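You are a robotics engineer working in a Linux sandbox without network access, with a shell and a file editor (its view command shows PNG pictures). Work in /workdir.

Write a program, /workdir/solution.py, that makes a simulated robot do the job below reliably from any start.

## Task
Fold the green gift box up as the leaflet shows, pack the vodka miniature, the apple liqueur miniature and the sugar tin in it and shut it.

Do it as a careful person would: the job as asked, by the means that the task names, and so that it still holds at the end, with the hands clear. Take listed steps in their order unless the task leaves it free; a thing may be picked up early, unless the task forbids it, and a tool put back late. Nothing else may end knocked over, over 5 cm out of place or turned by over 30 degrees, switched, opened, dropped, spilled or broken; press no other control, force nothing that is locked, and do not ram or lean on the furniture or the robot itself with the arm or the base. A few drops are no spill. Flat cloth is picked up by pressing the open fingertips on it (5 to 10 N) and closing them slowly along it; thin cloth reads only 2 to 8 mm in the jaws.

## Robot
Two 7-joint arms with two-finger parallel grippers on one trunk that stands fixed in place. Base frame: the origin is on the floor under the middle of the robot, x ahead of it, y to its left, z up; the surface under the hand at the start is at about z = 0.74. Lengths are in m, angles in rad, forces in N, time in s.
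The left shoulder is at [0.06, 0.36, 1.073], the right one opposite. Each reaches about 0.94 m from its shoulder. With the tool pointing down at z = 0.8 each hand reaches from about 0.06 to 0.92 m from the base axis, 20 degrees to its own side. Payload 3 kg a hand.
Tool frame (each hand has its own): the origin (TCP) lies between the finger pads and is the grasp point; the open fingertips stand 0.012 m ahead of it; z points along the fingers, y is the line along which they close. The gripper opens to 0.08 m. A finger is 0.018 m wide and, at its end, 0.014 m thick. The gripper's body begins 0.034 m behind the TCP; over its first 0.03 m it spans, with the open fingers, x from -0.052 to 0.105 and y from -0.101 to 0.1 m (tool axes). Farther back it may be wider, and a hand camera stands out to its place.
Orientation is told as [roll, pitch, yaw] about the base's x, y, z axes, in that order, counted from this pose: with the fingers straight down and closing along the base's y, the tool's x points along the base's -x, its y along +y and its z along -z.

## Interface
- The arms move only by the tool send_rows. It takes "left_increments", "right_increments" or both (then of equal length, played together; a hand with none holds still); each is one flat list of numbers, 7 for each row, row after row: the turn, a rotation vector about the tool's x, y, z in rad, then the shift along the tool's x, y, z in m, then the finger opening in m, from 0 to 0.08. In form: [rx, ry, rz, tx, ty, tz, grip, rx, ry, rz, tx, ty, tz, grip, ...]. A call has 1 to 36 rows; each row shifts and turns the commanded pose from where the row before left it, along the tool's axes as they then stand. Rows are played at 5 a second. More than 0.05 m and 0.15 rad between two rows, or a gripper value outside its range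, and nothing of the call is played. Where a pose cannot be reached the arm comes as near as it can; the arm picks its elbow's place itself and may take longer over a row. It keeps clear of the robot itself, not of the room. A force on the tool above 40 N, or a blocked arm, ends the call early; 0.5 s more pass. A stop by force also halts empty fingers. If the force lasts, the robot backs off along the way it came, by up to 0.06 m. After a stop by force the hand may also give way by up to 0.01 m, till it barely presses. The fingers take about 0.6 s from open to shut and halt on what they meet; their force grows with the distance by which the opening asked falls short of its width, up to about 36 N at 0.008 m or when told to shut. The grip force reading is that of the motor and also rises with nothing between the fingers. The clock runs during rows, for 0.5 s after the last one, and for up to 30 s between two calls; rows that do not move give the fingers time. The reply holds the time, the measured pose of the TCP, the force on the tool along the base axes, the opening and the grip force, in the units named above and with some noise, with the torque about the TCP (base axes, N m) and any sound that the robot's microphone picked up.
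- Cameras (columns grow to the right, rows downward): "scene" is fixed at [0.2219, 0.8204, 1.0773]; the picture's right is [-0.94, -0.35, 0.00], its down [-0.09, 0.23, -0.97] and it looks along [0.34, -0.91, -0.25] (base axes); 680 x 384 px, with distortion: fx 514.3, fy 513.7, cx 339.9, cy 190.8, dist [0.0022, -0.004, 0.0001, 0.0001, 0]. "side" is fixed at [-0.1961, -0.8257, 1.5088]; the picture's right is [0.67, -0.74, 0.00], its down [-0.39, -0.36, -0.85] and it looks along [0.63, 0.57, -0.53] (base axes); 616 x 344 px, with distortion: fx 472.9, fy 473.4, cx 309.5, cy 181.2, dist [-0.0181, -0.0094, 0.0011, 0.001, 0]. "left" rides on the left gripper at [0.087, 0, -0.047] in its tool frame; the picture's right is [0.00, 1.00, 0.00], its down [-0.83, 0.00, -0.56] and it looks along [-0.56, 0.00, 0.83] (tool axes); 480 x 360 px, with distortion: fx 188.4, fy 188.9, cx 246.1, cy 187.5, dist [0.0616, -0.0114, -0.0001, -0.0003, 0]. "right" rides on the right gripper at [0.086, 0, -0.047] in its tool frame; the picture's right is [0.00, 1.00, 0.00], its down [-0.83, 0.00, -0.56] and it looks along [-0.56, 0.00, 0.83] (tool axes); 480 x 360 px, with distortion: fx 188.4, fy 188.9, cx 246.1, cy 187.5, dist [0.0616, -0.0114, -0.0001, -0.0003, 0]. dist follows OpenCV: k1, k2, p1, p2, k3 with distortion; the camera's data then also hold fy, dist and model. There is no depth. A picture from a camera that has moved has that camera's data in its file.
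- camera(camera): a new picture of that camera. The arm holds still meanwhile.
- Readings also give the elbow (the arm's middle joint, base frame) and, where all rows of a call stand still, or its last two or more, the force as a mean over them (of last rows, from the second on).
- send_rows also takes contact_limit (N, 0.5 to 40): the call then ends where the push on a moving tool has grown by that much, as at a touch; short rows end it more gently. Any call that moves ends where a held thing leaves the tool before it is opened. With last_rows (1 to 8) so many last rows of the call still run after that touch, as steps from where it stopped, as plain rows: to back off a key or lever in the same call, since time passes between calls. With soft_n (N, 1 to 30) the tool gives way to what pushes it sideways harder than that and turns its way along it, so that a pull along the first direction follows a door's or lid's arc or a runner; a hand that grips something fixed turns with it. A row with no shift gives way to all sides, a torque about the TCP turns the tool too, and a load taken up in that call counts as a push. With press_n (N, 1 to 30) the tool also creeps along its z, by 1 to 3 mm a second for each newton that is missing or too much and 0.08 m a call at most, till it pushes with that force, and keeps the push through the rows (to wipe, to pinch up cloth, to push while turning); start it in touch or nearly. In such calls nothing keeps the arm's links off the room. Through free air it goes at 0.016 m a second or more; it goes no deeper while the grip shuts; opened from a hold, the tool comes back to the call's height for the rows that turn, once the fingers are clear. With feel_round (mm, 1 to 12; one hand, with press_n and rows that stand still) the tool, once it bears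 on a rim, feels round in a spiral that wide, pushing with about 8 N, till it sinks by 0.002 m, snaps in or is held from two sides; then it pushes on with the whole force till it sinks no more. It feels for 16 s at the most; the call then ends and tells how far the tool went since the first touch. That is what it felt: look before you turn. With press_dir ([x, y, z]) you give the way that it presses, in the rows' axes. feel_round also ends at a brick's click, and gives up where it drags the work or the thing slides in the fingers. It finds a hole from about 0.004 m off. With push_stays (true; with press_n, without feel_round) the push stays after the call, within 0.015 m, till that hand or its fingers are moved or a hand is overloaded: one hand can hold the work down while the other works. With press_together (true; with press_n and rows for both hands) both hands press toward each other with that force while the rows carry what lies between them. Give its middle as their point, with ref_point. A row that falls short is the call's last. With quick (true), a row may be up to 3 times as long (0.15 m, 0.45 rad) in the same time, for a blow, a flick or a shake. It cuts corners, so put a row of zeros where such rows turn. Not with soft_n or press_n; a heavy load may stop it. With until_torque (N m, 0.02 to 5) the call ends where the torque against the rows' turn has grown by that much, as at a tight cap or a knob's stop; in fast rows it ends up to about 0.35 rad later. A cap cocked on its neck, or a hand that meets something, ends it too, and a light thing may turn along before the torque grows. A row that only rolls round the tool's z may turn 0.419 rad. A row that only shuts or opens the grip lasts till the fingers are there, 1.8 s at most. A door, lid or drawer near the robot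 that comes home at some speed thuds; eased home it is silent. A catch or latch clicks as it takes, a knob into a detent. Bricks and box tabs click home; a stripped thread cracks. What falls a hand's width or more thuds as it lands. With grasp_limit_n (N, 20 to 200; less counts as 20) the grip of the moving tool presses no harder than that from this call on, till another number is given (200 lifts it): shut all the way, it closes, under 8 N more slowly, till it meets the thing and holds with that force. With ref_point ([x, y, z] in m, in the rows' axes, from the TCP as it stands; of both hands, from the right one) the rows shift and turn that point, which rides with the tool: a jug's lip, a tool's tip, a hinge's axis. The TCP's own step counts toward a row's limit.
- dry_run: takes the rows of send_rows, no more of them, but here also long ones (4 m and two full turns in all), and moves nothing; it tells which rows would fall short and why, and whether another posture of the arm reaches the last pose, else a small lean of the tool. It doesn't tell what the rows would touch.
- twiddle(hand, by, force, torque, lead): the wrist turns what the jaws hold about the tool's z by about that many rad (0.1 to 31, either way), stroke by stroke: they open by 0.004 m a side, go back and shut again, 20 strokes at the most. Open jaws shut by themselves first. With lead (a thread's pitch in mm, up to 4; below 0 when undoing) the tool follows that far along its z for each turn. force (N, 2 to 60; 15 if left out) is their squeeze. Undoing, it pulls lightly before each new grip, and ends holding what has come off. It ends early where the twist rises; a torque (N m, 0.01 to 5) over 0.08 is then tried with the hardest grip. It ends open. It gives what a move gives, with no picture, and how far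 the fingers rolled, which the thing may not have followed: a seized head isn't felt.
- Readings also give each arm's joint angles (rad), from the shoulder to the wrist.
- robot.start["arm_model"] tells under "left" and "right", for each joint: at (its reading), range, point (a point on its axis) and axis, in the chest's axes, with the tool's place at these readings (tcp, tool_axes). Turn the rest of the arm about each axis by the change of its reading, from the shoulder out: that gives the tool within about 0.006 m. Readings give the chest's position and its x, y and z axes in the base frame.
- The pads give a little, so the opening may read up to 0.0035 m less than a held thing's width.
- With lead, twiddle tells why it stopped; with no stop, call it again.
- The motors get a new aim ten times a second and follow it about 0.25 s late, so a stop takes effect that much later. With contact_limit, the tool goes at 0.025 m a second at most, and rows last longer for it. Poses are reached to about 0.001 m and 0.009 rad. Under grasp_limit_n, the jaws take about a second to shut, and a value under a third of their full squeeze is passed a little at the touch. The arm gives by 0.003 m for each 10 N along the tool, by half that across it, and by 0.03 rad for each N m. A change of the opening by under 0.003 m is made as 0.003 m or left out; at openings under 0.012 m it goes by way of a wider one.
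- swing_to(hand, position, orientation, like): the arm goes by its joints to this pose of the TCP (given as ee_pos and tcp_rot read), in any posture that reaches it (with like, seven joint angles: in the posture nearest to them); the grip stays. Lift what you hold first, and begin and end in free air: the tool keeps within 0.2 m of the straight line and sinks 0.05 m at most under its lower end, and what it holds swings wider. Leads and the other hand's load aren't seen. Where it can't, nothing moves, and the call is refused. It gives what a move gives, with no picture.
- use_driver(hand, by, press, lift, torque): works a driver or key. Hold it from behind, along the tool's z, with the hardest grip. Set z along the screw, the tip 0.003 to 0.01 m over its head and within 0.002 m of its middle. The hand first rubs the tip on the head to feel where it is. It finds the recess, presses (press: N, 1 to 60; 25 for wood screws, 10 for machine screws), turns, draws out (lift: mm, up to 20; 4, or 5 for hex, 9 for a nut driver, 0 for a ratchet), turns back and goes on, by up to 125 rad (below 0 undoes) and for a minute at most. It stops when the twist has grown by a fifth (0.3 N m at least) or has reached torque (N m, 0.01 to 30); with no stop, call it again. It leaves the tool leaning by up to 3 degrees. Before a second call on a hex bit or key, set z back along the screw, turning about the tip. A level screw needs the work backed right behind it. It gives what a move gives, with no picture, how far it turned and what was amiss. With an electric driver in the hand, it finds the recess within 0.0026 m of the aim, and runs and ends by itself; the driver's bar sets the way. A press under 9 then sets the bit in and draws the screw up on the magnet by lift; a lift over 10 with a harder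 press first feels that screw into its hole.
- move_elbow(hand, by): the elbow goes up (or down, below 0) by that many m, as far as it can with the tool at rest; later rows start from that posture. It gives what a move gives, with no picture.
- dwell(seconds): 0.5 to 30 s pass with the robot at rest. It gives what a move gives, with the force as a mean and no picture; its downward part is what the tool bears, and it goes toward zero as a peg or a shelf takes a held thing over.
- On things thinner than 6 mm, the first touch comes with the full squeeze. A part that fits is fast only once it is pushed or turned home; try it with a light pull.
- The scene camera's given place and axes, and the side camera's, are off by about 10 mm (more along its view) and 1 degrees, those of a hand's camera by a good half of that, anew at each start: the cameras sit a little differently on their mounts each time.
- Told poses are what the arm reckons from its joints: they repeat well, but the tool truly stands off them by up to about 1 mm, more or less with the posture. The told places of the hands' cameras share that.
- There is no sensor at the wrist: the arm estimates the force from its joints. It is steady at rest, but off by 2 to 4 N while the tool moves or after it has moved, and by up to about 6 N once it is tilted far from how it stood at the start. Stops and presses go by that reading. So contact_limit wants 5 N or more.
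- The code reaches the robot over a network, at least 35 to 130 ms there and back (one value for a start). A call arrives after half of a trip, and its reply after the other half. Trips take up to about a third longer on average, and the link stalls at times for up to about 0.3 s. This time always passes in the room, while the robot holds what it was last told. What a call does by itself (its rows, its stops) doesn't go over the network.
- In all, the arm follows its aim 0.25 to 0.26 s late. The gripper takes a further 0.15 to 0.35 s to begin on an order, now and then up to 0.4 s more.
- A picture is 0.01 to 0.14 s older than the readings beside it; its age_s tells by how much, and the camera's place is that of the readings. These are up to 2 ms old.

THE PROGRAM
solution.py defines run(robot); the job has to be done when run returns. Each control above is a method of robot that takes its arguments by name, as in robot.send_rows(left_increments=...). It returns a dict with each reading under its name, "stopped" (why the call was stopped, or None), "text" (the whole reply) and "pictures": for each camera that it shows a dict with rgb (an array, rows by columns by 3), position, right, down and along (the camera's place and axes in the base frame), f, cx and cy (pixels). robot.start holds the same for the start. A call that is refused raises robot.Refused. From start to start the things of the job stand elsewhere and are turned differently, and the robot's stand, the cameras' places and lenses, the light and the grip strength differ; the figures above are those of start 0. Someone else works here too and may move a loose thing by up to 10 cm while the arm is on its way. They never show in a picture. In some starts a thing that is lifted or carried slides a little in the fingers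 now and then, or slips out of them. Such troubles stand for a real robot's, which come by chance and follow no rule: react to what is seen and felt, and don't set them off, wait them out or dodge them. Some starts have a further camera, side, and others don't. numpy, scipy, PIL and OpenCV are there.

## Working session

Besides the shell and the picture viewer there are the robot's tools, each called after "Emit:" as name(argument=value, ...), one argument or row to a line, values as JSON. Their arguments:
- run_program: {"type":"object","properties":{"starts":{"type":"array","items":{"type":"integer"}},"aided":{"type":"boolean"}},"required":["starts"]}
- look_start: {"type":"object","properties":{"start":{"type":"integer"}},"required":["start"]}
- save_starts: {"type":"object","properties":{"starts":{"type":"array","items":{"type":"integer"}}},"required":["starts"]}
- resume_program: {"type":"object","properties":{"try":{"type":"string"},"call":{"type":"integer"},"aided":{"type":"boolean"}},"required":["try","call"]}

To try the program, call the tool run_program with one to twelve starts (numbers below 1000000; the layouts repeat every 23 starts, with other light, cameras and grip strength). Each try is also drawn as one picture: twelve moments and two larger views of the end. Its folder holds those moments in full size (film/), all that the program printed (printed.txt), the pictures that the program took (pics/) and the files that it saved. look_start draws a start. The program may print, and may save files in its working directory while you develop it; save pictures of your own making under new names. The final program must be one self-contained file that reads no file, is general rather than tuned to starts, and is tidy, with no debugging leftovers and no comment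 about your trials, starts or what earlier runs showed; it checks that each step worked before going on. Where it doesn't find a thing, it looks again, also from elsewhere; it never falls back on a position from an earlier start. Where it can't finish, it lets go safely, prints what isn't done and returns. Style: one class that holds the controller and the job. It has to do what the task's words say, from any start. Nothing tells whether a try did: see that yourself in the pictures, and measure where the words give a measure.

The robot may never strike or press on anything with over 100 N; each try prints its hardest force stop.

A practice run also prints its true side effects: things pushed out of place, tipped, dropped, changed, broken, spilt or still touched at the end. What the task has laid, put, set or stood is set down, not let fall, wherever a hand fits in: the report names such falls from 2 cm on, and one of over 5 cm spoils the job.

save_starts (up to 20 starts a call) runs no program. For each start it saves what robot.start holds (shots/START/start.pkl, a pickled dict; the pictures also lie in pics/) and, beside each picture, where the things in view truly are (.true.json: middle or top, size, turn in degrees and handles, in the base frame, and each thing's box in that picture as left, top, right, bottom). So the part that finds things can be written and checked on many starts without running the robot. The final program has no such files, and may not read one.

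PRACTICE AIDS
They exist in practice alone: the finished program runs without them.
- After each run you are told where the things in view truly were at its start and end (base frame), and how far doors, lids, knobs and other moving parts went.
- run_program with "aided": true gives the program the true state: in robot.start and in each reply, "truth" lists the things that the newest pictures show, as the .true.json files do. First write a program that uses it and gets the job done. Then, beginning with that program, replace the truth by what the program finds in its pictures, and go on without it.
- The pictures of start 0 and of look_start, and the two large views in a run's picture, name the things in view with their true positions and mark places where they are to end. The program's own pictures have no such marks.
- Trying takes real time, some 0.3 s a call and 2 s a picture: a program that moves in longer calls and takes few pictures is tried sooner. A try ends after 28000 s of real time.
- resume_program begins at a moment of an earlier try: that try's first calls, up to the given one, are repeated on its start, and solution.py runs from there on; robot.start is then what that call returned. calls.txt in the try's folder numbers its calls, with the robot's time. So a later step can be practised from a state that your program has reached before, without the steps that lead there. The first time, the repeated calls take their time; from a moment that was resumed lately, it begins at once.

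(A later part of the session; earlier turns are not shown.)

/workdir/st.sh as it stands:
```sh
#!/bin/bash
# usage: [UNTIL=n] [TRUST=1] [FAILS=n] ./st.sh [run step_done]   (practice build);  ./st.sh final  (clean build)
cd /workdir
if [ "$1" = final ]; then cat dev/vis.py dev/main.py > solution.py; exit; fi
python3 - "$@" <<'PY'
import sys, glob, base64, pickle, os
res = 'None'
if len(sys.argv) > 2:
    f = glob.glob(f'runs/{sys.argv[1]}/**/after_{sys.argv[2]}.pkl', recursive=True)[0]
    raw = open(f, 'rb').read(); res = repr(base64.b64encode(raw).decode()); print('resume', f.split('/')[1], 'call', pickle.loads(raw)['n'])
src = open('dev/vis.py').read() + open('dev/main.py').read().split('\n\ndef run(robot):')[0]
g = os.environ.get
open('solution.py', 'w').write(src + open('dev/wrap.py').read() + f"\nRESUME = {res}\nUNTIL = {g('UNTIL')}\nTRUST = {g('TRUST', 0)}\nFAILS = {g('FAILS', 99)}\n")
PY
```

Emit:
run_program(
  starts=[39977,431],
  aided=true,
)

```text
start 39977: the program ran to its end; ended at 114 s after 67 calls; force stops 0; side effects: none; picture: runs/105_start39977/film.png
truly, at the start (base frame, m): green gift box middle [0.383, -0.113, 0.741], turned -93.0 degrees; vodka miniature middle [0.303, -0.418, 0.75], turned 75.0 degrees; green gift box inside top [0.387, -0.114, 0.743], turned -93.0 degrees; apple liqueur miniature middle [0.514, -0.389, 0.75], turned 63.0 degrees; sugar tin middle [0.583, 0.087, 0.749], turned -23.0 degrees; green gift box left lid wing middle [0.573, -0.007, 0.741], turned to 0.0 degrees (shut 90.0, open 0.0); green gift box tuck flap middle [0.655, -0.126, 0.741], turned to -0.0 degrees (shut 90.0, open 0.0); green gift box lid middle [0.567, -0.122, 0.741], turned to -0.0 degrees (shut 90.0, open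 0.0); green gift box left back ear middle [0.48, 0.01, 0.741], turned to 0.0 degrees (shut 90.0, open 0.0); gift box leaflet middle [0.817, -0.247, 0.873], turned -93.0 degrees; green gift box right inner wall middle [0.373, -0.317, 0.741], turned to 0.0 degrees (shut 90.0, open 0.0); green gift box back wall middle [0.476, -0.118, 0.741], turned to -0.0 degrees (shut 90.0, open 0.0); green gift box right wall top middle [0.375, -0.283, 0.741], turned to 0.0 degrees (shut 90.0, open 0.0); green gift box right outer wall middle [0.376, -0.248, 0.741], turned to 0.0 degrees (shut 90.0, open 0.0); green gift box right lid wing middle [0.563, -0.237, 0.741], turned to 0.0 degrees (shut 90.0, open 0.0); green gift box right front ear middle [0.285, -0.236, 0.741], turned to -0.0 degrees (shut 90.0, open 0.0)
truly, at the end (base frame, m): green gift box middle [0.458, 0.067, 0.742], turned -88.0 degrees; vodka miniature middle [0.303, -0.418, 0.75], turned 75.0 degrees; green gift box inside top [0.462, 0.068, 0.743], turned -88.0 degrees; apple liqueur miniature middle [0.514, -0.389, 0.75], turned 63.0 degrees; sugar tin middle [0.621, 0.319, 0.749], turned -22.0 degrees; green gift box right back ear middle [0.555, -0.056, 0.742], turned to 0.0 degrees (shut 90.0, open 0.0); green gift box left outer wall middle [0.453, 0.202, 0.742], turned to 0.0 degrees (shut 90.0, open 0.0); green gift box left back ear middle [0.545, 0.198, 0.742], turned to 0.0 degrees (shut 90.0, open 0.0); green gift box right outer wall middle [0.464, -0.067, 0.742], turned to 0.0 degrees (shut 90.0, open 0.0); green gift box left wall top middle [0.452, 0.237, 0.742], turned to 0.0 degrees (shut 90.0, open 0.0); green gift box back wall middle [0.552, 0.071, 0.742], turned to -0.0 degrees (shut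 90.0, open 0.0); green gift box right wall top middle [0.465, -0.102, 0.742], turned to 0.0 degrees (shut 90.0, open 0.0); green gift box left inner wall middle [0.45, 0.271, 0.742], turned to 0.0 degrees (shut 90.0, open 0.0); green gift box right inner wall middle [0.467, -0.137, 0.742], turned to 0.0 degrees (shut 90.0, open 0.0); green gift box right lid wing middle [0.648, -0.04, 0.742], turned to 0.0 degrees (shut 90.0, open 0.0); green gift box left front ear middle [0.362, 0.191, 0.742], turned to 0.0 degrees (shut 90.0, open 0.0)
truly, parts that move: green gift box left lid wing turns from 90 (shut) to 0 (open) degrees: 0 at the start, 0 to 0 on the way, 0 at the end; green gift box tuck flap turns from 90 (shut) to 0 (open) degrees: -0 at the start, -0 to -0 on the way, -0 at the end; green gift box lid turns from 90 (shut) to 0 (open) degrees: -0 at the start, -0 to -0 on the way, -0 at the end; green gift box left back ear turns from 90 (shut) to 0 (open) degrees: 0 at the start, 0 to 0 on the way, 0 at the end; green gift box right inner wall turns from 90 (shut) to 0 (open) degrees: 0 at the start, 0 to 0 on the way, 0 at the end; green gift box back wall turns from 90 (shut) to 0 (open) degrees: -0 at the start, -0 to -0 on the way, -0 at the end; green gift box right wall top turns from 90 (shut) to 0 (open) degrees: 0 at the start, 0 to 0 on the way, 0 at the end; green gift box right outer wall turns from 90 (shut) to 0 (open) degrees: 0 at the start, 0 to 0 on the way, 0 at the end
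ended at step 1, call 67, t=113.8

start 431: the program ran to its end; ended at 85 s after 45 calls; force stops 1, the hardest at 40 N; side effects: none; picture: runs/105_start431/film.png
truly, at the start (base frame, m): green gift box middle [0.382, 0.106, 0.741], turned -65.0 degrees; vodka miniature middle [0.371, -0.211, 0.75], turned -124.0 degrees; green gift box inside top [0.386, 0.107, 0.743], turned -65.0 degrees; apple liqueur miniature middle [0.575, -0.121, 0.75], turned -34.0 degrees; sugar tin middle [0.7, 0.385, 0.749], turned 151.0 degrees; green gift box left lid wing middle [0.5, 0.289, 0.741], turned to 0.0 degrees (shut 90.0, open 0.0); green gift box tuck flap middle [0.628, 0.222, 0.741], turned to -0.0 degrees (shut 90.0, open 0.0); green gift box lid middle [0.549, 0.185, 0.741], turned to -0.0 degrees (shut 90.0, open 0.0); green gift box left back ear middle [0.41, 0.26, 0.741], turned to 0.0 degrees (shut 90.0, open 0.0); green gift box back wall middle [0.466, 0.146, 0.741], turned to -0.0 degrees (shut 90.0, open 0.0); green gift box right lid wing middle [0.599, 0.081, 0.741], turned to 0.0 degrees (shut 90.0, open 0.0); green gift box right inner wall middle [0.47, -0.079, 0.741], turned to 0.0 degrees (shut 90.0, open 0.0); green gift box right wall top middle [0.455, -0.048, 0.741], turned to 0.0 degrees (shut 90.0, open 0.0); green gift box right back ear middle [0.52, 0.03, 0.741], turned to 0.0 degrees (shut 90.0, open 0.0); gift box leaflet middle [0.844, 0.097, 0.873], turned -81.0 degrees; green gift box right outer wall middle [0.44, -0.016, 0.741], turned to 0.0 degrees (shut 90.0, open 0.0)
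truly, at the end (base frame, m): green gift box middle [0.422, 0.109, 0.742], turned -90.0 degrees; vodka miniature middle [0.371, -0.211, 0.75], turned -124.0 degrees; green gift box inside top [0.426, 0.109, 0.743], turned -90.0 degrees; apple liqueur miniature middle [0.575, -0.121, 0.75], turned -34.0 degrees; sugar tin middle [0.7, 0.385, 0.749], turned 151.0 degrees; green gift box right back ear middle [0.513, -0.018, 0.742], turned to 0.0 degrees (shut 90.0, open 0.0); green gift box left outer wall middle [0.421, 0.244, 0.742], turned to 0.0 degrees (shut 90.0, open 0.0); green gift box left back ear middle [0.513, 0.237, 0.742], turned to 0.0 degrees (shut 90.0, open 0.0); green gift box right outer wall middle [0.422, -0.026, 0.742], turned to 0.0 degrees (shut 90.0, open 0.0); green gift box left wall top middle [0.421, 0.279, 0.742], turned to -0.0 degrees (shut 90.0, open 0.0); green gift box back wall middle [0.515, 0.109, 0.742], turned to -0.0 degrees (shut 90.0, open 0.0); green gift box right wall top middle [0.422, -0.061, 0.742], turned to -0.0 degrees (shut 90.0, open 0.0); green gift box left inner wall middle [0.421, 0.313, 0.742], turned to -0.0 degrees (shut 90.0, open 0.0); green gift box right inner wall middle [0.422, -0.095, 0.742], turned to -0.0 degrees (shut 90.0, open 0.0); green gift box right lid wing middle [0.607, -0.006, 0.742], turned to 0.0 degrees (shut 90.0, open 0.0); green gift box left front ear middle [0.33, 0.236, 0.742], turned to 0.0 degrees (shut 90.0, open 0.0)
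truly, parts that move: green gift box left lid wing turns from 90 (shut) to 0 (open) degrees: 0 at the start, 0 to 0 on the way, 0 at the end; green gift box tuck flap turns from 90 (shut) to 0 (open) degrees: -0 at the start, -0 to -0 on the way, -0 at the end; green gift box lid turns from 90 (shut) to 0 (open) degrees: -0 at the start, -0 to -0 on the way, 0 at the end; green gift box left back ear turns from 90 (shut) to 0 (open) degrees: 0 at the start, 0 to 0 on the way, 0 at the end; green gift box back wall turns from 90 (shut) to 0 (open) degrees: -0 at the start, -0 to -0 on the way, -0 at the end; green gift box right lid wing turns from 90 (shut) to 0 (open) degrees: 0 at the start, 0 to 0 on the way, 0 at the end; green gift box right inner wall turns from 90 (shut) to 0 (open) degrees: 0 at the start, 0 to 0 on the way, -0 at the end; green gift box right wall top turns from 90 (shut) to 0 (open) degrees: 0 at the start, 0 to 0 on the way, -0 at the end
Could not lay the blank out: stopped in row 6 (left hand): the force on the tool passed its limit at 40 N (the readings are from after the stop); the commanded pose is now the measured one
  (call 22)
ended at step 1, call 45, t=85.1
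```

```bash
cd /workdir && ./st.sh final && cp solution.py dev/solution_v11.py && cp dev/main.py dev/main_v11.py && diff dev/solution_v10.py solution.py | cut -c1-150; md5sum solution.py; python3 -c "import ast;ast.parse(open('solution.py').read())"
```

```text
951c951
<             return {hand_of(side): on_table(*place) @ pose((side * 100, 0, z), outward(side, 4) @ rx(4), (9, 14, 12)) for side in SIDES}
---
>             return {hand_of(side): on_table(*place) @ pose((side * 100, 0, z), outward(side, 10) @ rx(10), (9, 14, 12)) for side in SIDES}
965c965
<             self.play({h: [fingers(first + s * stroke, -1)[h] for s in steps(0.2, 1, 0.2)] for h in HANDS}, speed=80)
---
>             self.play({h: [fingers(first + s * stroke, -1)[h] for s in steps(0.2, 1, 0.2)] for h in HANDS}, speed=40)
972a973,974
>         if self.setbacks:
>             self.look(views=self.overview())
f8f6207c19c9e617d49d79c0255dafa2  solution.py
```

Emit:
run_program(
  starts=[39977,431,500,501,502,503,504,505,506,507,508,509],
)

```text
start 39977: the program ran to its end; ended at 749 s after 391 calls; force stops 0; side effects: none; picture: runs/106_start39977/film.png
truly, at the start (base frame, m): green gift box middle [0.383, -0.113, 0.741], turned -93.0 degrees; vodka miniature middle [0.303, -0.418, 0.75], turned 75.0 degrees; green gift box inside top [0.387, -0.114, 0.743], turned -93.0 degrees; apple liqueur miniature middle [0.514, -0.389, 0.75], turned 63.0 degrees; sugar tin middle [0.583, 0.087, 0.749], turned -23.0 degrees; green gift box left lid wing middle [0.573, -0.007, 0.741], turned to 0.0 degrees (shut 90.0, open 0.0); green gift box tuck flap middle [0.655, -0.126, 0.741], turned to -0.0 degrees (shut 90.0, open 0.0); green gift box lid middle [0.567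, -0.122, 0.741], turned to -0.0 degrees (shut 90.0, open 0.0); green gift box left back ear middle [0.48, 0.01, 0.741], turned to 0.0 degrees (shut 90.0, open 0.0); gift box leaflet middle [0.817, -0.247, 0.873], turned -93.0 degrees; green gift box right inner wall middle [0.373, -0.317, 0.741], turned to 0.0 degrees (shut 90.0, open 0.0); green gift box back wall middle [0.476, -0.118, 0.741], turned to -0.0 degrees (shut 90.0, open 0.0); green gift box right wall top middle [0.375, -0.283, 0.741], turned to 0.0 degrees (shut 90.0, open 0.0); green gift box right outer wall middle [0.376, -0.248, 0.741], turned to 0.0 degrees (shut 90.0, open 0.0); green gift box right lid wing middle [0.563, -0.237, 0.741], turned to 0.0 degrees (shut 90.0, open 0.0); green gift box right front ear middle [0.285, -0.236, 0.741], turned to -0.0 degrees (shut 90.0, open 0.0)
truly, at the end (base frame, m): green gift box middle [0.463, 0.067, 0.741], turned -86.0 degrees; vodka miniature middle [0.459, -0.056, 0.761], turned -170.0 degrees; green gift box inside top [0.467, 0.067, 0.743], turned -86.0 degrees; apple liqueur miniature middle [0.514, -0.389, 0.75], turned 63.0 degrees; sugar tin middle [0.622, 0.319, 0.749], turned -23.0 degrees; green gift box tuck flap middle [0.529, 0.072, 0.952], turned to 0.0 degrees (shut 90.0, open 0.0); green gift box left lid wing middle [0.518, 0.187, 0.865], turned to 1.3 degrees (shut 90.0, open 0.0); green gift box lid middle [0.527, 0.072, 0.864], turned to -0.6 degrees (shut 90.0, open 0.0); green gift box right lid wing middle [0.535, -0.044, 0.865], turned to 0.0 degrees (shut 90.0, open 0.0); green gift box left wall top middle [0.456, 0.167, 0.805], turned to 88.7 degrees (shut 90.0, open 0.0); green gift box left outer wall middle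 [0.456, 0.17, 0.773], turned to 89.6 degrees (shut 90.0, open 0.0); green gift box left inner wall middle [0.456, 0.163, 0.774], turned to 90.7 degrees (shut 90.0, open 0.0); green gift box left back ear middle [0.49, 0.169, 0.772], turned to 89.5 degrees (shut 90.0, open 0.0); green gift box left front ear middle [0.422, 0.165, 0.772], turned to 89.5 degrees (shut 90.0, open 0.0); green gift box right wall top middle [0.47, -0.033, 0.805], turned to 88.6 degrees (shut 90.0, open 0.0); green gift box back wall middle [0.525, 0.071, 0.773], turned to 89.4 degrees (shut 90.0, open 0.0)
truly, parts that move: green gift box left lid wing turns from 90 (shut) to 0 (open) degrees: 0 at the start, 0 to 8.1 on the way, 1.3 at the end; green gift box tuck flap turns from 90 (shut) to 0 (open) degrees: -0 at the start, -0 to -0 on the way, 0 at the end; green gift box lid turns from 90 (shut) to 0 (open) degrees: -0 at the start, -1 to 5.2 on the way, -0.6 at the end; green gift box left back ear turns from 90 (shut) to 0 (open) degrees: 0 at the start, 0 to 147.3 on the way, 89.5 at the end; green gift box right inner wall turns from 90 (shut) to 0 (open) degrees: 0 at the start, 0 to 114.4 on the way, 90.8 at the end; green gift box back wall turns from 90 (shut) to 0 (open) degrees: -0 at the start, -0 to 92.8 on the way, 89.4 at the end; green gift box right wall top turns from 90 (shut) to 0 (open) degrees: 0 at the start, 0 to 99.4 on the way, 88.6 at the end; green gift box right outer wall turns from 90 (shut) to 0 (open) degrees: 0 at the start, 0 to 90.4 on the way, 89.6 at the end
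Could not pack the vodka miniature: stopped in row 6 (right hand): the held thing left the tool; the commanded pose is now the measured one
Could not pack the vodka miniature: stopped in row 6 (right hand): the held thing left the tool; the commanded pose is now the measured one
Could not pack the vodka miniature: there is no room for a hand at the vodka miniature
Could not pack the vodka miniature: there is no room for a hand at the vodka miniature
Could not pack the vodka miniature: there is no room for a hand at the vodka miniature
Could not pack the vodka miniature: there is no room for a hand at the vodka miniature
Not done: pack the vodka miniature; pack the apple liqueur miniature; pack the sugar tin; bend the right wing; bend the left wing; shut the lid

start 431: the program ran to its end; ended at 985 s after 462 calls; force stops 0; side effects: none; picture: runs/106_start431/film.png
truly, at the start (base frame, m): green gift box middle [0.382, 0.106, 0.741], turned -65.0 degrees; vodka miniature middle [0.371, -0.211, 0.75], turned -124.0 degrees; green gift box inside top [0.386, 0.107, 0.743], turned -65.0 degrees; apple liqueur miniature middle [0.575, -0.121, 0.75], turned -34.0 degrees; sugar tin middle [0.7, 0.385, 0.749], turned 151.0 degrees; green gift box left lid wing middle [0.5, 0.289, 0.741], turned to 0.0 degrees (shut 90.0, open 0.0); green gift box tuck flap middle [0.628, 0.222, 0.741], turned to -0.0 degrees (shut 90.0, open 0.0); green gift box lid middle [0.549, 0.185, 0.741], turned to -0.0 degrees (shut 90.0, open 0.0); green gift box left back ear middle [0.41, 0.26, 0.741], turned to 0.0 degrees (shut 90.0, open 0.0); green gift box back wall middle [0.466, 0.146, 0.741], turned to -0.0 degrees (shut 90.0, open 0.0); green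 gift box right lid wing middle [0.599, 0.081, 0.741], turned to 0.0 degrees (shut 90.0, open 0.0); green gift box right inner wall middle [0.47, -0.079, 0.741], turned to 0.0 degrees (shut 90.0, open 0.0); green gift box right wall top middle [0.455, -0.048, 0.741], turned to 0.0 degrees (shut 90.0, open 0.0); green gift box right back ear middle [0.52, 0.03, 0.741], turned to 0.0 degrees (shut 90.0, open 0.0); gift box leaflet middle [0.844, 0.097, 0.873], turned -81.0 degrees; green gift box right outer wall middle [0.44, -0.016, 0.741], turned to 0.0 degrees (shut 90.0, open 0.0)
truly, at the end (base frame, m): green gift box middle [0.427, 0.105, 0.741], turned -87.0 degrees; vodka miniature middle [0.424, 0.155, 0.753], turned -86.0 degrees; green gift box inside top [0.431, 0.106, 0.743], turned -87.0 degrees; apple liqueur miniature middle [0.43, 0.056, 0.753], turned -86.0 degrees; sugar tin middle [0.427, 0.104, 0.752], turned 155.0 degrees; green gift box left wall top middle [0.422, 0.205, 0.805], turned to 89.7 degrees (shut 90.0, open 0.0); green gift box left outer wall middle [0.422, 0.209, 0.773], turned to 89.6 degrees (shut 90.0, open 0.0); green gift box left lid wing middle [0.423, 0.198, 0.779], turned to 89.1 degrees (shut 90.0, open 0.0); green gift box left front ear middle [0.388, 0.204, 0.772], turned to 89.5 degrees (shut 90.0, open 0.0); green gift box left inner wall middle [0.422, 0.202, 0.774], turned to 89.7 degrees (shut 90.0, open 0.0); green gift box left back ear middle [0.455, 0.207, 0.771], turned to 89.6 degrees (shut 90.0, open 0.0); green gift box lid middle [0.428, 0.105, 0.802], turned to 91.1 degrees (shut 90.0, open 0.0); green gift box right wall top middle [0.433, 0.005, 0.805], turned to 89.8 degrees (shut 90.0, open 0.0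); green gift box tuck flap middle [0.368, 0.102, 0.772], turned to 88.5 degrees (shut 90.0, open 0.0); green gift box front wall middle [0.365, 0.102, 0.773], turned to 89.2 degrees (shut 90.0, open 0.0); green gift box back wall middle [0.488, 0.108, 0.773], turned to 91.1 degrees (shut 90.0, open 0.0)
truly, parts that move: green gift box left lid wing turns from 90 (shut) to 0 (open) degrees: 0 at the start, 0 to 150.7 on the way, 89.1 at the end; green gift box tuck flap turns from 90 (shut) to 0 (open) degrees: -0 at the start, -0.8 to 109.9 on the way, 88.5 at the end; green gift box lid turns from 90 (shut) to 0 (open) degrees: -0 at the start, -4.7 to 91.1 on the way, 91.1 at the end; green gift box left back ear turns from 90 (shut) to 0 (open) degrees: 0 at the start, 0 to 146.2 on the way, 89.6 at the end; green gift box back wall turns from 90 (shut) to 0 (open) degrees: -0 at the start, -0 to 92.4 on the way, 91.1 at the end; green gift box right lid wing turns from 90 (shut) to 0 (open) degrees: 0 at the start, 0 to 153.1 on the way, 90.5 at the end; green gift box right inner wall turns from 90 (shut) to 0 (open) degrees: 0 at the start, 0 to 111.2 on the way, 89.6 at the end; green gift box right wall top turns from 90 (shut) to 0 (open) degrees: 0 at the start, 0 to 99.3 on the way, 89.8 at the end
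The box is folded, packed and shut.

start 500: the program ran to its end; ended at 957 s after 461 calls; force stops 0; side effects: none; picture: runs/106_start500/film.png
truly, at the start (base frame, m): green gift box middle [0.382, 0.106, 0.741], turned -65.0 degrees; vodka miniature middle [0.371, -0.211, 0.75], turned -124.0 degrees; green gift box inside top [0.386, 0.107, 0.743], turned -65.0 degrees; apple liqueur miniature middle [0.575, -0.121, 0.75], turned -34.0 degrees; sugar tin middle [0.7, 0.385, 0.749], turned 151.0 degrees; green gift box left lid wing middle [0.5, 0.289, 0.741], turned to 0.0 degrees (shut 90.0, open 0.0); green gift box left back ear middle [0.41, 0.26, 0.741], turned to 0.0 degrees (shut 90.0, open 0.0); green gift box right inner wall middle [0.47, -0.079, 0.741], turned to 0.0 degrees (shut 90.0, open 0.0); green gift box right wall top middle [0.455, -0.048, 0.741], turned to 0.0 degrees (shut 90.0, open 0.0); green gift box lid middle [0.549, 0.185, 0.741], turned to -0.0 degrees (shut 90.0, open 0.0); green gift box right back ear middle [0.52, 0.03, 0.741], turned to 0.0 degrees (shut 90.0, open 0.0); green gift box right outer wall middle [0.44, -0.016, 0.741], turned to 0.0 degrees (shut 90.0, open 0.0); green gift box back wall middle [0.466, 0.146, 0.741], turned to -0.0 degrees (shut 90.0, open 0.0); green gift box left outer wall middle [0.324, 0.228, 0.741], turned to 0.0 degrees (shut 90.0, open 0.0); green gift box left wall top middle [0.309, 0.259, 0.741], turned to 0.0 degrees (shut 90.0, open 0.0); green gift box tuck flap middle [0.628, 0.222, 0.741], turned to -0.0 degrees (shut 90.0, open 0.0)
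truly, at the end (base frame, m): green gift box middle [0.427, 0.121, 0.741], turned -90.0 degrees; vodka miniature middle [0.427, 0.171, 0.753], turned -90.0 degrees; green gift box inside top [0.431, 0.12, 0.743], turned -90.0 degrees; apple liqueur miniature middle [0.427, 0.073, 0.753], turned -90.0 degrees; sugar tin middle [0.428, 0.119, 0.752], turned 150.0 degrees; green gift box left wall top middle [0.428, 0.221, 0.805], turned to 88.8 degrees (shut 90.0, open 0.0); green gift box left outer wall middle [0.428, 0.224, 0.773], turned to 89.6 degrees (shut 90.0, open 0.0); green gift box left lid wing middle [0.428, 0.212, 0.779], turned to 90.7 degrees (shut 90.0, open 0.0); green gift box left inner wall middle [0.428, 0.217, 0.774], turned to 90.6 degrees (shut 90.0, open 0.0); green gift box left front ear middle [0.394, 0.221, 0.772], turned to 89.5 degrees (shut 90.0, open 0.0); green gift box left back ear middle [0.461, 0.22, 0.771], turned to 89.6 degrees (shut 90.0, open 0.0); green gift box lid middle [0.427, 0.121, 0.802], turned to 91.1 degrees (shut 90.0, open 0.0); green gift box right wall top middle [0.426, 0.02, 0.805], turned to 89.4 degrees (shut 90.0, open 0.0); green gift box tuck flap middle [0.368, 0.121, 0.772], turned to 88.5 degrees (shut 90.0, open 0.0); green gift box front wall middle [0.365, 0.121, 0.773], turned to 89.2 degrees (shut 90.0, open 0.0); green gift box back wall middle [0.488, 0.12, 0.773], turned to 91.1 degrees (shut 90.0, open 0.0)
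truly, parts that move: green gift box left lid wing turns from 90 (shut) to 0 (open) degrees: 0 at the start, 0 to 153.4 on the way, 90.7 at the end; green gift box left back ear turns from 90 (shut) to 0 (open) degrees: 0 at the start, 0 to 147.3 on the way, 89.6 at the end; green gift box right inner wall turns from 90 (shut) to 0 (open) degrees: 0 at the start, 0 to 113.9 on the way, 90 at the end; green gift box right wall top turns from 90 (shut) to 0 (open) degrees: 0 at the start, 0 to 98.3 on the way, 89.4 at the end; green gift box lid turns from 90 (shut) to 0 (open) degrees: -0 at the start, -5.4 to 91.1 on the way, 91.1 at the end; green gift box right back ear turns from 90 (shut) to 0 (open) degrees: 0 at the start, 0 to 146.9 on the way, 89.5 at the end; green gift box right outer wall turns from 90 (shut) to 0 (open) degrees: 0 at the start, 0 to 90.4 on the way, 89.6 at the end; green gift box back wall turns from 90 (shut) to 0 (open) degrees: -0 at the start, -0 to 92.3 on the way, 91.1 at the end
The box is folded, packed and shut.

start 501: the program ran to its end; ended at 943 s after 455 calls; force stops 0; side effects: none; picture: runs/106_start501/film.png
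truly, at the start (base frame, m): green gift box middle [0.527, 0.01, 0.741], turned -107.0 degrees; vodka miniature middle [0.395, -0.251, 0.75], turned 137.0 degrees; green gift box inside top [0.531, 0.009, 0.743], turned -107.0 degrees; apple liqueur miniature middle [0.617, -0.219, 0.75], turned -60.0 degrees; sugar tin middle [0.645, 0.323, 0.749], turned -124.0 degrees; green gift box left front ear middle [0.477, 0.159, 0.741], turned to -0.0 degrees (shut 90.0, open 0.0); green gift box right inner wall middle [0.467, -0.185, 0.741], turned to 0.0 degrees (shut 90.0, open 0.0); green gift box left inner wall middle [0.587, 0.206, 0.741], turned to 0.0 degrees (shut 90.0, open 0.0); green gift box left wall top middle [0.577, 0.173, 0.741], turned to 0.0 degrees (shut 90.0, open 0.0); green gift box right wall top middle [0.477, -0.152, 0.741], turned to 0.0 degrees (shut 90.0, open 0.0); green gift box left outer wall middle [0.567, 0.14, 0.741], turned to 0.0 degrees (shut 90.0, open 0.0); green gift box right back ear middle [0.577, -0.138, 0.741], turned to 0.0 degrees (shut 90.0, open 0.0); green gift box right outer wall middle [0.487, -0.119, 0.741], turned to 0.0 degrees (shut 90.0, open 0.0); green gift box right lid wing middle [0.67, -0.154, 0.741], turned to 0.0 degrees (shut 90.0, open 0.0); green gift box left back ear middle [0.652, 0.105, 0.741], turned to 0.0 degrees (shut 90.0, open 0.0); green gift box front wall middle [0.438, 0.038, 0.741], turned to 0.0 degrees (shut 90.0, open 0.0)
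truly, at the end (base frame, m): green gift box middle [0.513, 0.059, 0.741], turned -88.0 degrees; vodka miniature middle [0.513, 0.109, 0.753], turned 92.0 degrees; green gift box inside top [0.517, 0.059, 0.743], turned -88.0 degrees; apple liqueur miniature middle [0.516, 0.011, 0.753], turned -89.0 degrees; sugar tin middle [0.512, 0.058, 0.752], turned -122.0 degrees; green gift box left wall top middle [0.509, 0.159, 0.805], turned to 88.8 degrees (shut 90.0, open 0.0); green gift box left outer wall middle [0.509, 0.163, 0.773], turned to 89.6 degrees (shut 90.0, open 0.0); green gift box left lid wing middle [0.51, 0.151, 0.779], turned to 89.2 degrees (shut 90.0, open 0.0); green gift box left front ear middle [0.475, 0.158, 0.772], turned to 89.5 degrees (shut 90.0, open 0.0); green gift box left inner wall middle [0.509, 0.156, 0.774], turned to 90.6 degrees (shut 90.0, open 0.0); green gift box left back ear middle [0.542, 0.16, 0.771], turned to 89.6 degrees (shut 90.0, open 0.0); green gift box right wall top middle [0.516, -0.041, 0.805], turned to 88.4 degrees (shut 90.0, open 0.0); green gift box lid middle [0.513, 0.059, 0.802], turned to 91.1 degrees (shut 90.0, open 0.0); green gift box tuck flap middle [0.454, 0.057, 0.772], turned to 88.5 degrees (shut 90.0, open 0.0); green gift box front wall middle [0.451, 0.057, 0.773], turned to 89.2 degrees (shut 90.0, open 0.0); green gift box back wall middle [0.574, 0.061, 0.773], turned to 91.1 degrees (shut 90.0, open 0.0)
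truly, parts that move: green gift box left front ear turns from 90 (shut) to 0 (open) degrees: -0 at the start, -29 to 144.2 on the way, 89.5 at the end; green gift box right inner wall turns from 90 (shut) to 0 (open) degrees: 0 at the start, 0 to 117 on the way, 90.9 at the end; green gift box left inner wall turns from 90 (shut) to 0 (open) degrees: 0 at the start, 0 to 119.4 on the way, 90.6 at the end; green gift box left wall top turns from 90 (shut) to 0 (open) degrees: 0 at the start, 0 to 99 on the way, 88.8 at the end; green gift box right wall top turns from 90 (shut) to 0 (open) degrees: 0 at the start, 0 to 99.3 on the way, 88.4 at the end; green gift box left outer wall turns from 90 (shut) to 0 (open) degrees: 0 at the start, 0 to 90.4 on the way, 89.6 at the end; green gift box right back ear turns from 90 (shut) to 0 (open) degrees: 0 at the start, 0 to 147.3 on the way, 89.5 at the end; green gift box right outer wall turns from 90 (shut) to 0 (open) degrees: 0 at the start, 0 to 90.4 on the way, 89.6 at the end
The box is folded, packed and shut.

start 502: the program ran to its end; ended at 983 s after 475 calls; force stops 0; side effects: none; picture: runs/106_start502/film.png
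truly, at the start (base frame, m): green gift box middle [0.466, 0.109, 0.741], turned -51.0 degrees; vodka miniature middle [0.515, -0.16, 0.75], turned -29.0 degrees; green gift box inside top [0.469, 0.111, 0.743], turned -51.0 degrees; apple liqueur miniature middle [0.651, -0.108, 0.75], turned 41.0 degrees; sugar tin middle [0.596, 0.414, 0.749], turned -49.0 degrees; green gift box left lid wing middle [0.537, 0.315, 0.741], turned to 0.0 degrees (shut 90.0, open 0.0); green gift box left back ear middle [0.457, 0.265, 0.741], turned to 0.0 degrees (shut 90.0, open 0.0); green gift box lid middle [0.609, 0.225, 0.741], turned to -0.0 degrees (shut 90.0, open 0.0); green gift box right inner wall middle [0.594, -0.05, 0.741], turned to 0.0 degrees (shut 90.0, open 0.0); green gift box back wall middle [0.538, 0.167, 0.741], turned to -0.0 degrees (shut 90.0, open 0.0); green gift box right wall top middle [0.573, -0.023, 0.741], turned to 0.0 degrees (shut 90.0, open 0.0); green gift box left outer wall middle [0.381, 0.213, 0.741], turned to 0.0 degrees (shut 90.0, open 0.0); green gift box left wall top middle [0.359, 0.24, 0.741], turned to 0.0 degrees (shut 90.0, open 0.0); green gift box tuck flap middle [0.677, 0.28, 0.741], turned to -0.0 degrees (shut 90.0, open 0.0); green gift box right front ear middle [0.475, -0.048, 0.741], turned to -0.0 degrees (shut 90.0, open 0.0); green gift box right outer wall middle [0.551, 0.004, 0.741], turned to 0.0 degrees (shut 90.0, open 0.0)
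truly, at the end (base frame, m): green gift box middle [0.464, 0.139, 0.741], turned -92.0 degrees; vodka miniature middle [0.467, 0.188, 0.753], turned -91.0 degrees; green gift box inside top [0.468, 0.138, 0.743], turned -92.0 degrees; apple liqueur miniature middle [0.462, 0.091, 0.753], turned 87.0 degrees; green gift box left wall top middle [0.467, 0.239, 0.805], turned to 88.8 degrees (shut 90.0, open 0.0); green gift box left outer wall middle [0.467, 0.242, 0.773], turned to 89.6 degrees (shut 90.0, open 0.0); green gift box left inner wall middle [0.467, 0.235, 0.774], turned to 90.6 degrees (shut 90.0, open 0.0); green gift box left front ear middle [0.432, 0.24, 0.772], turned to 89.5 degrees (shut 90.0, open 0.0); green gift box left back ear middle [0.5, 0.238, 0.771], turned to 89.6 degrees (shut 90.0, open 0.0); green gift box lid middle [0.464, 0.139, 0.802], turned to 91.0 degrees (shut 90.0, open 0.0); green gift box right wall top middle [0.461, 0.038, 0.805], turned to 88.4 degrees (shut 90.0, open 0.0); green gift box tuck flap middle [0.405, 0.14, 0.772], turned to 88.6 degrees (shut 90.0, open 0.0); green gift box front wall middle [0.402, 0.14, 0.773], turned to 89.2 degrees (shut 90.0, open 0.0); green gift box back wall middle [0.524, 0.137, 0.773], turned to 91.2 degrees (shut 90.0, open 0.0); green gift box right outer wall middle [0.461, 0.035, 0.773], turned to 89.6 degrees (shut 90.0, open 0.0); green gift box right lid wing middle [0.461, 0.046, 0.779], turned to 89.9 degrees (shut 90.0, open 0.0)
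truly, parts that move: green gift box left lid wing turns from 90 (shut) to 0 (open) degrees: 0 at the start, 0 to 151.8 on the way, 89.6 at the end; green gift box left back ear turns from 90 (shut) to 0 (open) degrees: 0 at the start, 0 to 147.3 on the way, 89.6 at the end; green gift box lid turns from 90 (shut) to 0 (open) degrees: -0 at the start, -5 to 91.1 on the way, 91 at the end; green gift box right inner wall turns from 90 (shut) to 0 (open) degrees: 0 at the start, 0 to 113.9 on the way, 90.9 at the end; green gift box back wall turns from 90 (shut) to 0 (open) degrees: -0 at the start, -0 to 92.5 on the way, 91.2 at the end; green gift box right wall top turns from 90 (shut) to 0 (open) degrees: 0 at the start, 0 to 99.2 on the way, 88.4 at the end; green gift box left outer wall turns from 90 (shut) to 0 (open) degrees: 0 at the start, 0 to 90.4 on the way, 89.6 at the end; green gift box left wall top turns from 90 (shut) to 0 (open) degrees: 0 at the start, 0 to 99.2 on the way, 88.8 at the end
The box is folded, packed and shut.

start 503: the program ran to its end; ended at 1111 s after 539 calls; force stops 0; side effects: none; picture: runs/106_start503/film.png
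truly, at the start (base frame, m): green gift box middle [0.554, -0.059, 0.741], turned 70.0 degrees; vodka miniature middle [0.599, -0.337, 0.75], turned -93.0 degrees; green gift box inside top [0.55, -0.057, 0.743], turned 70.0 degrees; apple liqueur miniature middle [0.338, -0.18, 0.75], turned -97.0 degrees; sugar tin middle [0.75, 0.105, 0.749], turned 44.0 degrees; green gift box right back ear middle [0.511, 0.092, 0.741], turned to 0.0 degrees (shut 90.0, open 0.0); green gift box right lid wing middle [0.418, 0.113, 0.741], turned to 0.0 degrees (shut 90.0, open 0.0); green gift box back wall middle [0.466, -0.027, 0.741], turned to -0.0 degrees (shut 90.0, open 0.0); green gift box lid middle [0.38, 0.004, 0.741], turned to -0.0 degrees (shut 90.0, open 0.0); green gift box right outer wall middle [0.599, 0.068, 0.741], turned to 0.0 degrees (shut 90.0, open 0.0); green gift box right wall top middle [0.611, 0.101, 0.741], turned to 0.0 degrees (shut 90.0, open 0.0); green gift box right inner wall middle [0.623, 0.133, 0.741], turned to 0.0 degrees (shut 90.0, open 0.0); green gift box tuck flap middle [0.298, 0.034, 0.741], turned to -0.0 degrees (shut 90.0, open 0.0); green gift box left inner wall middle [0.484, -0.251, 0.741], turned to 0.0 degrees (shut 90.0, open 0.0); green gift box right front ear middle [0.683, 0.03, 0.741], turned to -0.0 degrees (shut 90.0, open 0.0); green gift box left wall top middle [0.496, -0.218, 0.741], turned to 0.0 degrees (shut 90.0, open 0.0)
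truly, at the end (base frame, m): green gift box middle [0.485, 0.037, 0.741], turned -85.0 degrees; vodka miniature middle [0.479, 0.088, 0.753], turned -84.0 degrees; green gift box inside top [0.489, 0.037, 0.743], turned -85.0 degrees; apple liqueur miniature middle [0.49, -0.01, 0.753], turned -84.0 degrees; sugar tin middle [0.484, 0.035, 0.752], turned 50.0 degrees; green gift box left wall top middle [0.476, 0.137, 0.805], turned to 88.5 degrees (shut 90.0, open 0.0); green gift box left outer wall middle [0.475, 0.14, 0.773], turned to 89.6 degrees (shut 90.0, open 0.0); green gift box left lid wing middle [0.477, 0.128, 0.779], turned to 90.3 degrees (shut 90.0, open 0.0); green gift box left front ear middle [0.441, 0.133, 0.772], turned to 89.5 degrees (shut 90.0, open 0.0); green gift box left inner wall middle [0.476, 0.133, 0.774], turned to 90.9 degrees (shut 90.0, open 0.0); green gift box left back ear middle [0.509, 0.14, 0.771], turned to 89.6 degrees (shut 90.0, open 0.0); green gift box lid middle [0.485, 0.037, 0.802], turned to 91.1 degrees (shut 90.0, open 0.0); green gift box right wall top middle [0.494, -0.063, 0.805], turned to 88.6 degrees (shut 90.0, open 0.0); green gift box tuck flap middle [0.426, 0.031, 0.772], turned to 88.5 degrees (shut 90.0, open 0.0); green gift box front wall middle [0.423, 0.031, 0.773], turned to 89.2 degrees (shut 90.0, open 0.0); green gift box back wall middle [0.546, 0.043, 0.773], turned to 91.1 degrees (shut 90.0, open 0.0)
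truly, parts that move: green gift box right back ear turns from 90 (shut) to 0 (open) degrees: 0 at the start, 0 to 146.6 on the way, 89.5 at the end; green gift box right lid wing turns from 90 (shut) to 0 (open) degrees: 0 at the start, 0 to 152.7 on the way, 90.2 at the end; green gift box back wall turns from 90 (shut) to 0 (open) degrees: -0 at the start, -0 to 91.8 on the way, 91.1 at the end; green gift box lid turns from 90 (shut) to 0 (open) degrees: -0 at the start, -4.9 to 91.1 on the way, 91.1 at the end; green gift box right outer wall turns from 90 (shut) to 0 (open) degrees: 0 at the start, 0 to 90.4 on the way, 89.6 at the end; green gift box right wall top turns from 90 (shut) to 0 (open) degrees: 0 at the start, 0 to 99.1 on the way, 88.6 at the end; green gift box right inner wall turns from 90 (shut) to 0 (open) degrees: 0 at the start, 0 to 117.2 on the way, 90.8 at the end; green gift box tuck flap turns from 90 (shut) to 0 (open) degrees: -0 at the start, -1.7 to 110.8 on the way, 88.5 at the end
The box is folded, packed and shut.

start 504: the program ran to its end; ended at 1042 s after 497 calls; force stops 0; side effects: none; picture: runs/106_start504/film.png
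truly, at the start (base frame, m): green gift box middle [0.533, -0.091, 0.741], turned -124.0 degrees; vodka miniature middle [0.319, -0.316, 0.75], turned -153.0 degrees; green gift box inside top [0.536, -0.093, 0.743], turned -124.0 degrees; apple liqueur miniature middle [0.455, -0.368, 0.75], turned 140.0 degrees; sugar tin middle [0.716, 0.215, 0.749], turned 1.0 degrees; green gift box front wall middle [0.457, -0.039, 0.741], turned to 0.0 degrees (shut 90.0, open 0.0); green gift box left front ear middle [0.529, 0.066, 0.741], turned to -0.0 degrees (shut 90.0, open 0.0); green gift box right lid wing middle [0.621, -0.291, 0.741], turned to 0.0 degrees (shut 90.0, open 0.0); green gift box right back ear middle [0.537, -0.248, 0.741], turned to 0.0 degrees (shut 90.0, open 0.0); green gift box right front ear middle [0.385, -0.144, 0.741], turned to -0.0 degrees (shut 90.0, open 0.0); green gift box right inner wall middle [0.418, -0.259, 0.741], turned to 0.0 degrees (shut 90.0, open 0.0); green gift box left outer wall middle [0.609, 0.02, 0.741], turned to 0.0 degrees (shut 90.0, open 0.0); green gift box right wall top middle [0.437, -0.231, 0.741], turned to 0.0 degrees (shut 90.0, open 0.0); green gift box left wall top middle [0.629, 0.049, 0.741], turned to 0.0 degrees (shut 90.0, open 0.0); green gift box right outer wall middle [0.457, -0.202, 0.741], turned to 0.0 degrees (shut 90.0, open 0.0); green gift box left inner wall middle [0.648, 0.078, 0.741], turned to 0.0 degrees (shut 90.0, open 0.0)
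truly, at the end (base frame, m): green gift box middle [0.48, 0.008, 0.741], turned -88.0 degrees; vodka miniature middle [0.481, 0.057, 0.753], turned 93.0 degrees; green gift box inside top [0.484, 0.008, 0.743], turned -88.0 degrees; apple liqueur miniature middle [0.484, -0.041, 0.753], turned 93.0 degrees; sugar tin middle [0.48, 0.007, 0.752], turned 2.0 degrees; green gift box left wall top middle [0.477, 0.108, 0.805], turned to 88.8 degrees (shut 90.0, open 0.0); green gift box left outer wall middle [0.477, 0.111, 0.773], turned to 89.6 degrees (shut 90.0, open 0.0); green gift box left lid wing middle [0.478, 0.1, 0.779], turned to 90.3 degrees (shut 90.0, open 0.0); green gift box left front ear middle [0.443, 0.107, 0.772], turned to 89.5 degrees (shut 90.0, open 0.0); green gift box left inner wall middle [0.477, 0.104, 0.774], turned to 90.5 degrees (shut 90.0, open 0.0); green gift box left back ear middle [0.511, 0.109, 0.771], turned to 89.6 degrees (shut 90.0, open 0.0); green gift box lid middle [0.481, 0.008, 0.802], turned to 91.1 degrees (shut 90.0, open 0.0); green gift box right wall top middle [0.484, -0.092, 0.805], turned to 89.0 degrees (shut 90.0, open 0.0); green gift box tuck flap middle [0.422, 0.006, 0.772], turned to 88.5 degrees (shut 90.0, open 0.0); green gift box front wall middle [0.419, 0.006, 0.773], turned to 89.2 degrees (shut 90.0, open 0.0); green gift box back wall middle [0.541, 0.01, 0.773], turned to 91.1 degrees (shut 90.0, open 0.0)
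truly, parts that move: green gift box front wall turns from 90 (shut) to 0 (open) degrees: 0 at the start, 0 to 148.6 on the way, 89.2 at the end; green gift box left front ear turns from 90 (shut) to 0 (open) degrees: -0 at the start, -28.9 to 146.6 on the way, 89.5 at the end; green gift box right lid wing turns from 90 (shut) to 0 (open) degrees: 0 at the start, 0 to 153 on the way, 90.4 at the end; green gift box right back ear turns from 90 (shut) to 0 (open) degrees: 0 at the start, 0 to 146.5 on the way, 89.5 at the end; green gift box right front ear turns from 90 (shut) to 0 (open) degrees: -0 at the start, -28.9 to 145 on the way, 89.5 at the end; green gift box right inner wall turns from 90 (shut) to 0 (open) degrees: 0 at the start, 0 to 115.2 on the way, 90.3 at the end; green gift box left outer wall turns from 90 (shut) to 0 (open) degrees: 0 at the start, 0 to 90.4 on the way, 89.6 at the end; green gift box right wall top turns from 90 (shut) to 0 (open) degrees: 0 at the start, 0 to 99.3 on the way, 89 at the end
Could not raise the front wall: the front wall did not come up
The box is folded, packed and shut.

start 505: the program ran to its end; ended at 938 s after 455 calls; force stops 0; side effects: none; picture: runs/106_start505/film.png
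truly, at the start (base frame, m): green gift box middle [0.477, 0.067, 0.741], turned -93.0 degrees; vodka miniature middle [0.439, -0.247, 0.75], turned -108.0 degrees; green gift box inside top [0.481, 0.067, 0.743], turned -93.0 degrees; apple liqueur miniature middle [0.673, -0.192, 0.75], turned 126.0 degrees; sugar tin middle [0.775, 0.191, 0.749], turned -144.0 degrees; green gift box left wall top middle [0.487, 0.236, 0.741], turned to 0.0 degrees (shut 90.0, open 0.0); green gift box left outer wall middle [0.485, 0.202, 0.741], turned to 0.0 degrees (shut 90.0, open 0.0); green gift box left inner wall middle [0.489, 0.271, 0.741], turned to 0.0 degrees (shut 90.0, open 0.0); green gift box left back ear middle [0.576, 0.189, 0.741], turned to 0.0 degrees (shut 90.0, open 0.0); green gift box left front ear middle [0.393, 0.199, 0.741], turned to -0.0 degrees (shut 90.0, open 0.0); green gift box right inner wall middle [0.465, -0.137, 0.741], turned to 0.0 degrees (shut 90.0, open 0.0); green gift box right wall top middle [0.467, -0.103, 0.741], turned to 0.0 degrees (shut 90.0, open 0.0); green gift box right back ear middle [0.561, -0.066, 0.741], turned to 0.0 degrees (shut 90.0, open 0.0); green gift box left lid wing middle [0.669, 0.171, 0.741], turned to 0.0 degrees (shut 90.0, open 0.0); green gift box back wall middle [0.57, 0.061, 0.741], turned to -0.0 degrees (shut 90.0, open 0.0); green gift box right outer wall middle [0.469, -0.068, 0.741], turned to 0.0 degrees (shut 90.0, open 0.0)
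truly, at the end (base frame, m): green gift box middle [0.474, 0.056, 0.741], turned -89.0 degrees; vodka miniature middle [0.474, 0.107, 0.753], turned -88.0 degrees; green gift box inside top [0.478, 0.056, 0.743], turned -89.0 degrees; apple liqueur miniature middle [0.477, 0.009, 0.753], turned 90.0 degrees; sugar tin middle [0.475, 0.056, 0.752], turned -144.0 degrees; green gift box left wall top middle [0.471, 0.156, 0.805], turned to 88.7 degrees (shut 90.0, open 0.0); green gift box left outer wall middle [0.471, 0.16, 0.773], turned to 89.6 degrees (shut 90.0, open 0.0); green gift box left lid wing middle [0.472, 0.148, 0.779], turned to 90.5 degrees (shut 90.0, open 0.0); green gift box left inner wall middle [0.471, 0.153, 0.774], turned to 90.7 degrees (shut 90.0, open 0.0); green gift box left front ear middle [0.437, 0.156, 0.772], turned to 89.5 degrees (shut 90.0, open 0.0); green gift box left back ear middle [0.505, 0.157, 0.771], turned to 89.6 degrees (shut 90.0, open 0.0); green gift box lid middle [0.474, 0.056, 0.802], turned to 91.1 degrees (shut 90.0, open 0.0); green gift box right wall top middle [0.476, -0.044, 0.805], turned to 88.6 degrees (shut 90.0, open 0.0); green gift box tuck flap middle [0.415, 0.055, 0.772], turned to 88.5 degrees (shut 90.0, open 0.0); green gift box front wall middle [0.412, 0.055, 0.773], turned to 89.2 degrees (shut 90.0, open 0.0); green gift box back wall middle [0.535, 0.058, 0.773], turned to 91.1 degrees (shut 90.0, open 0.0)
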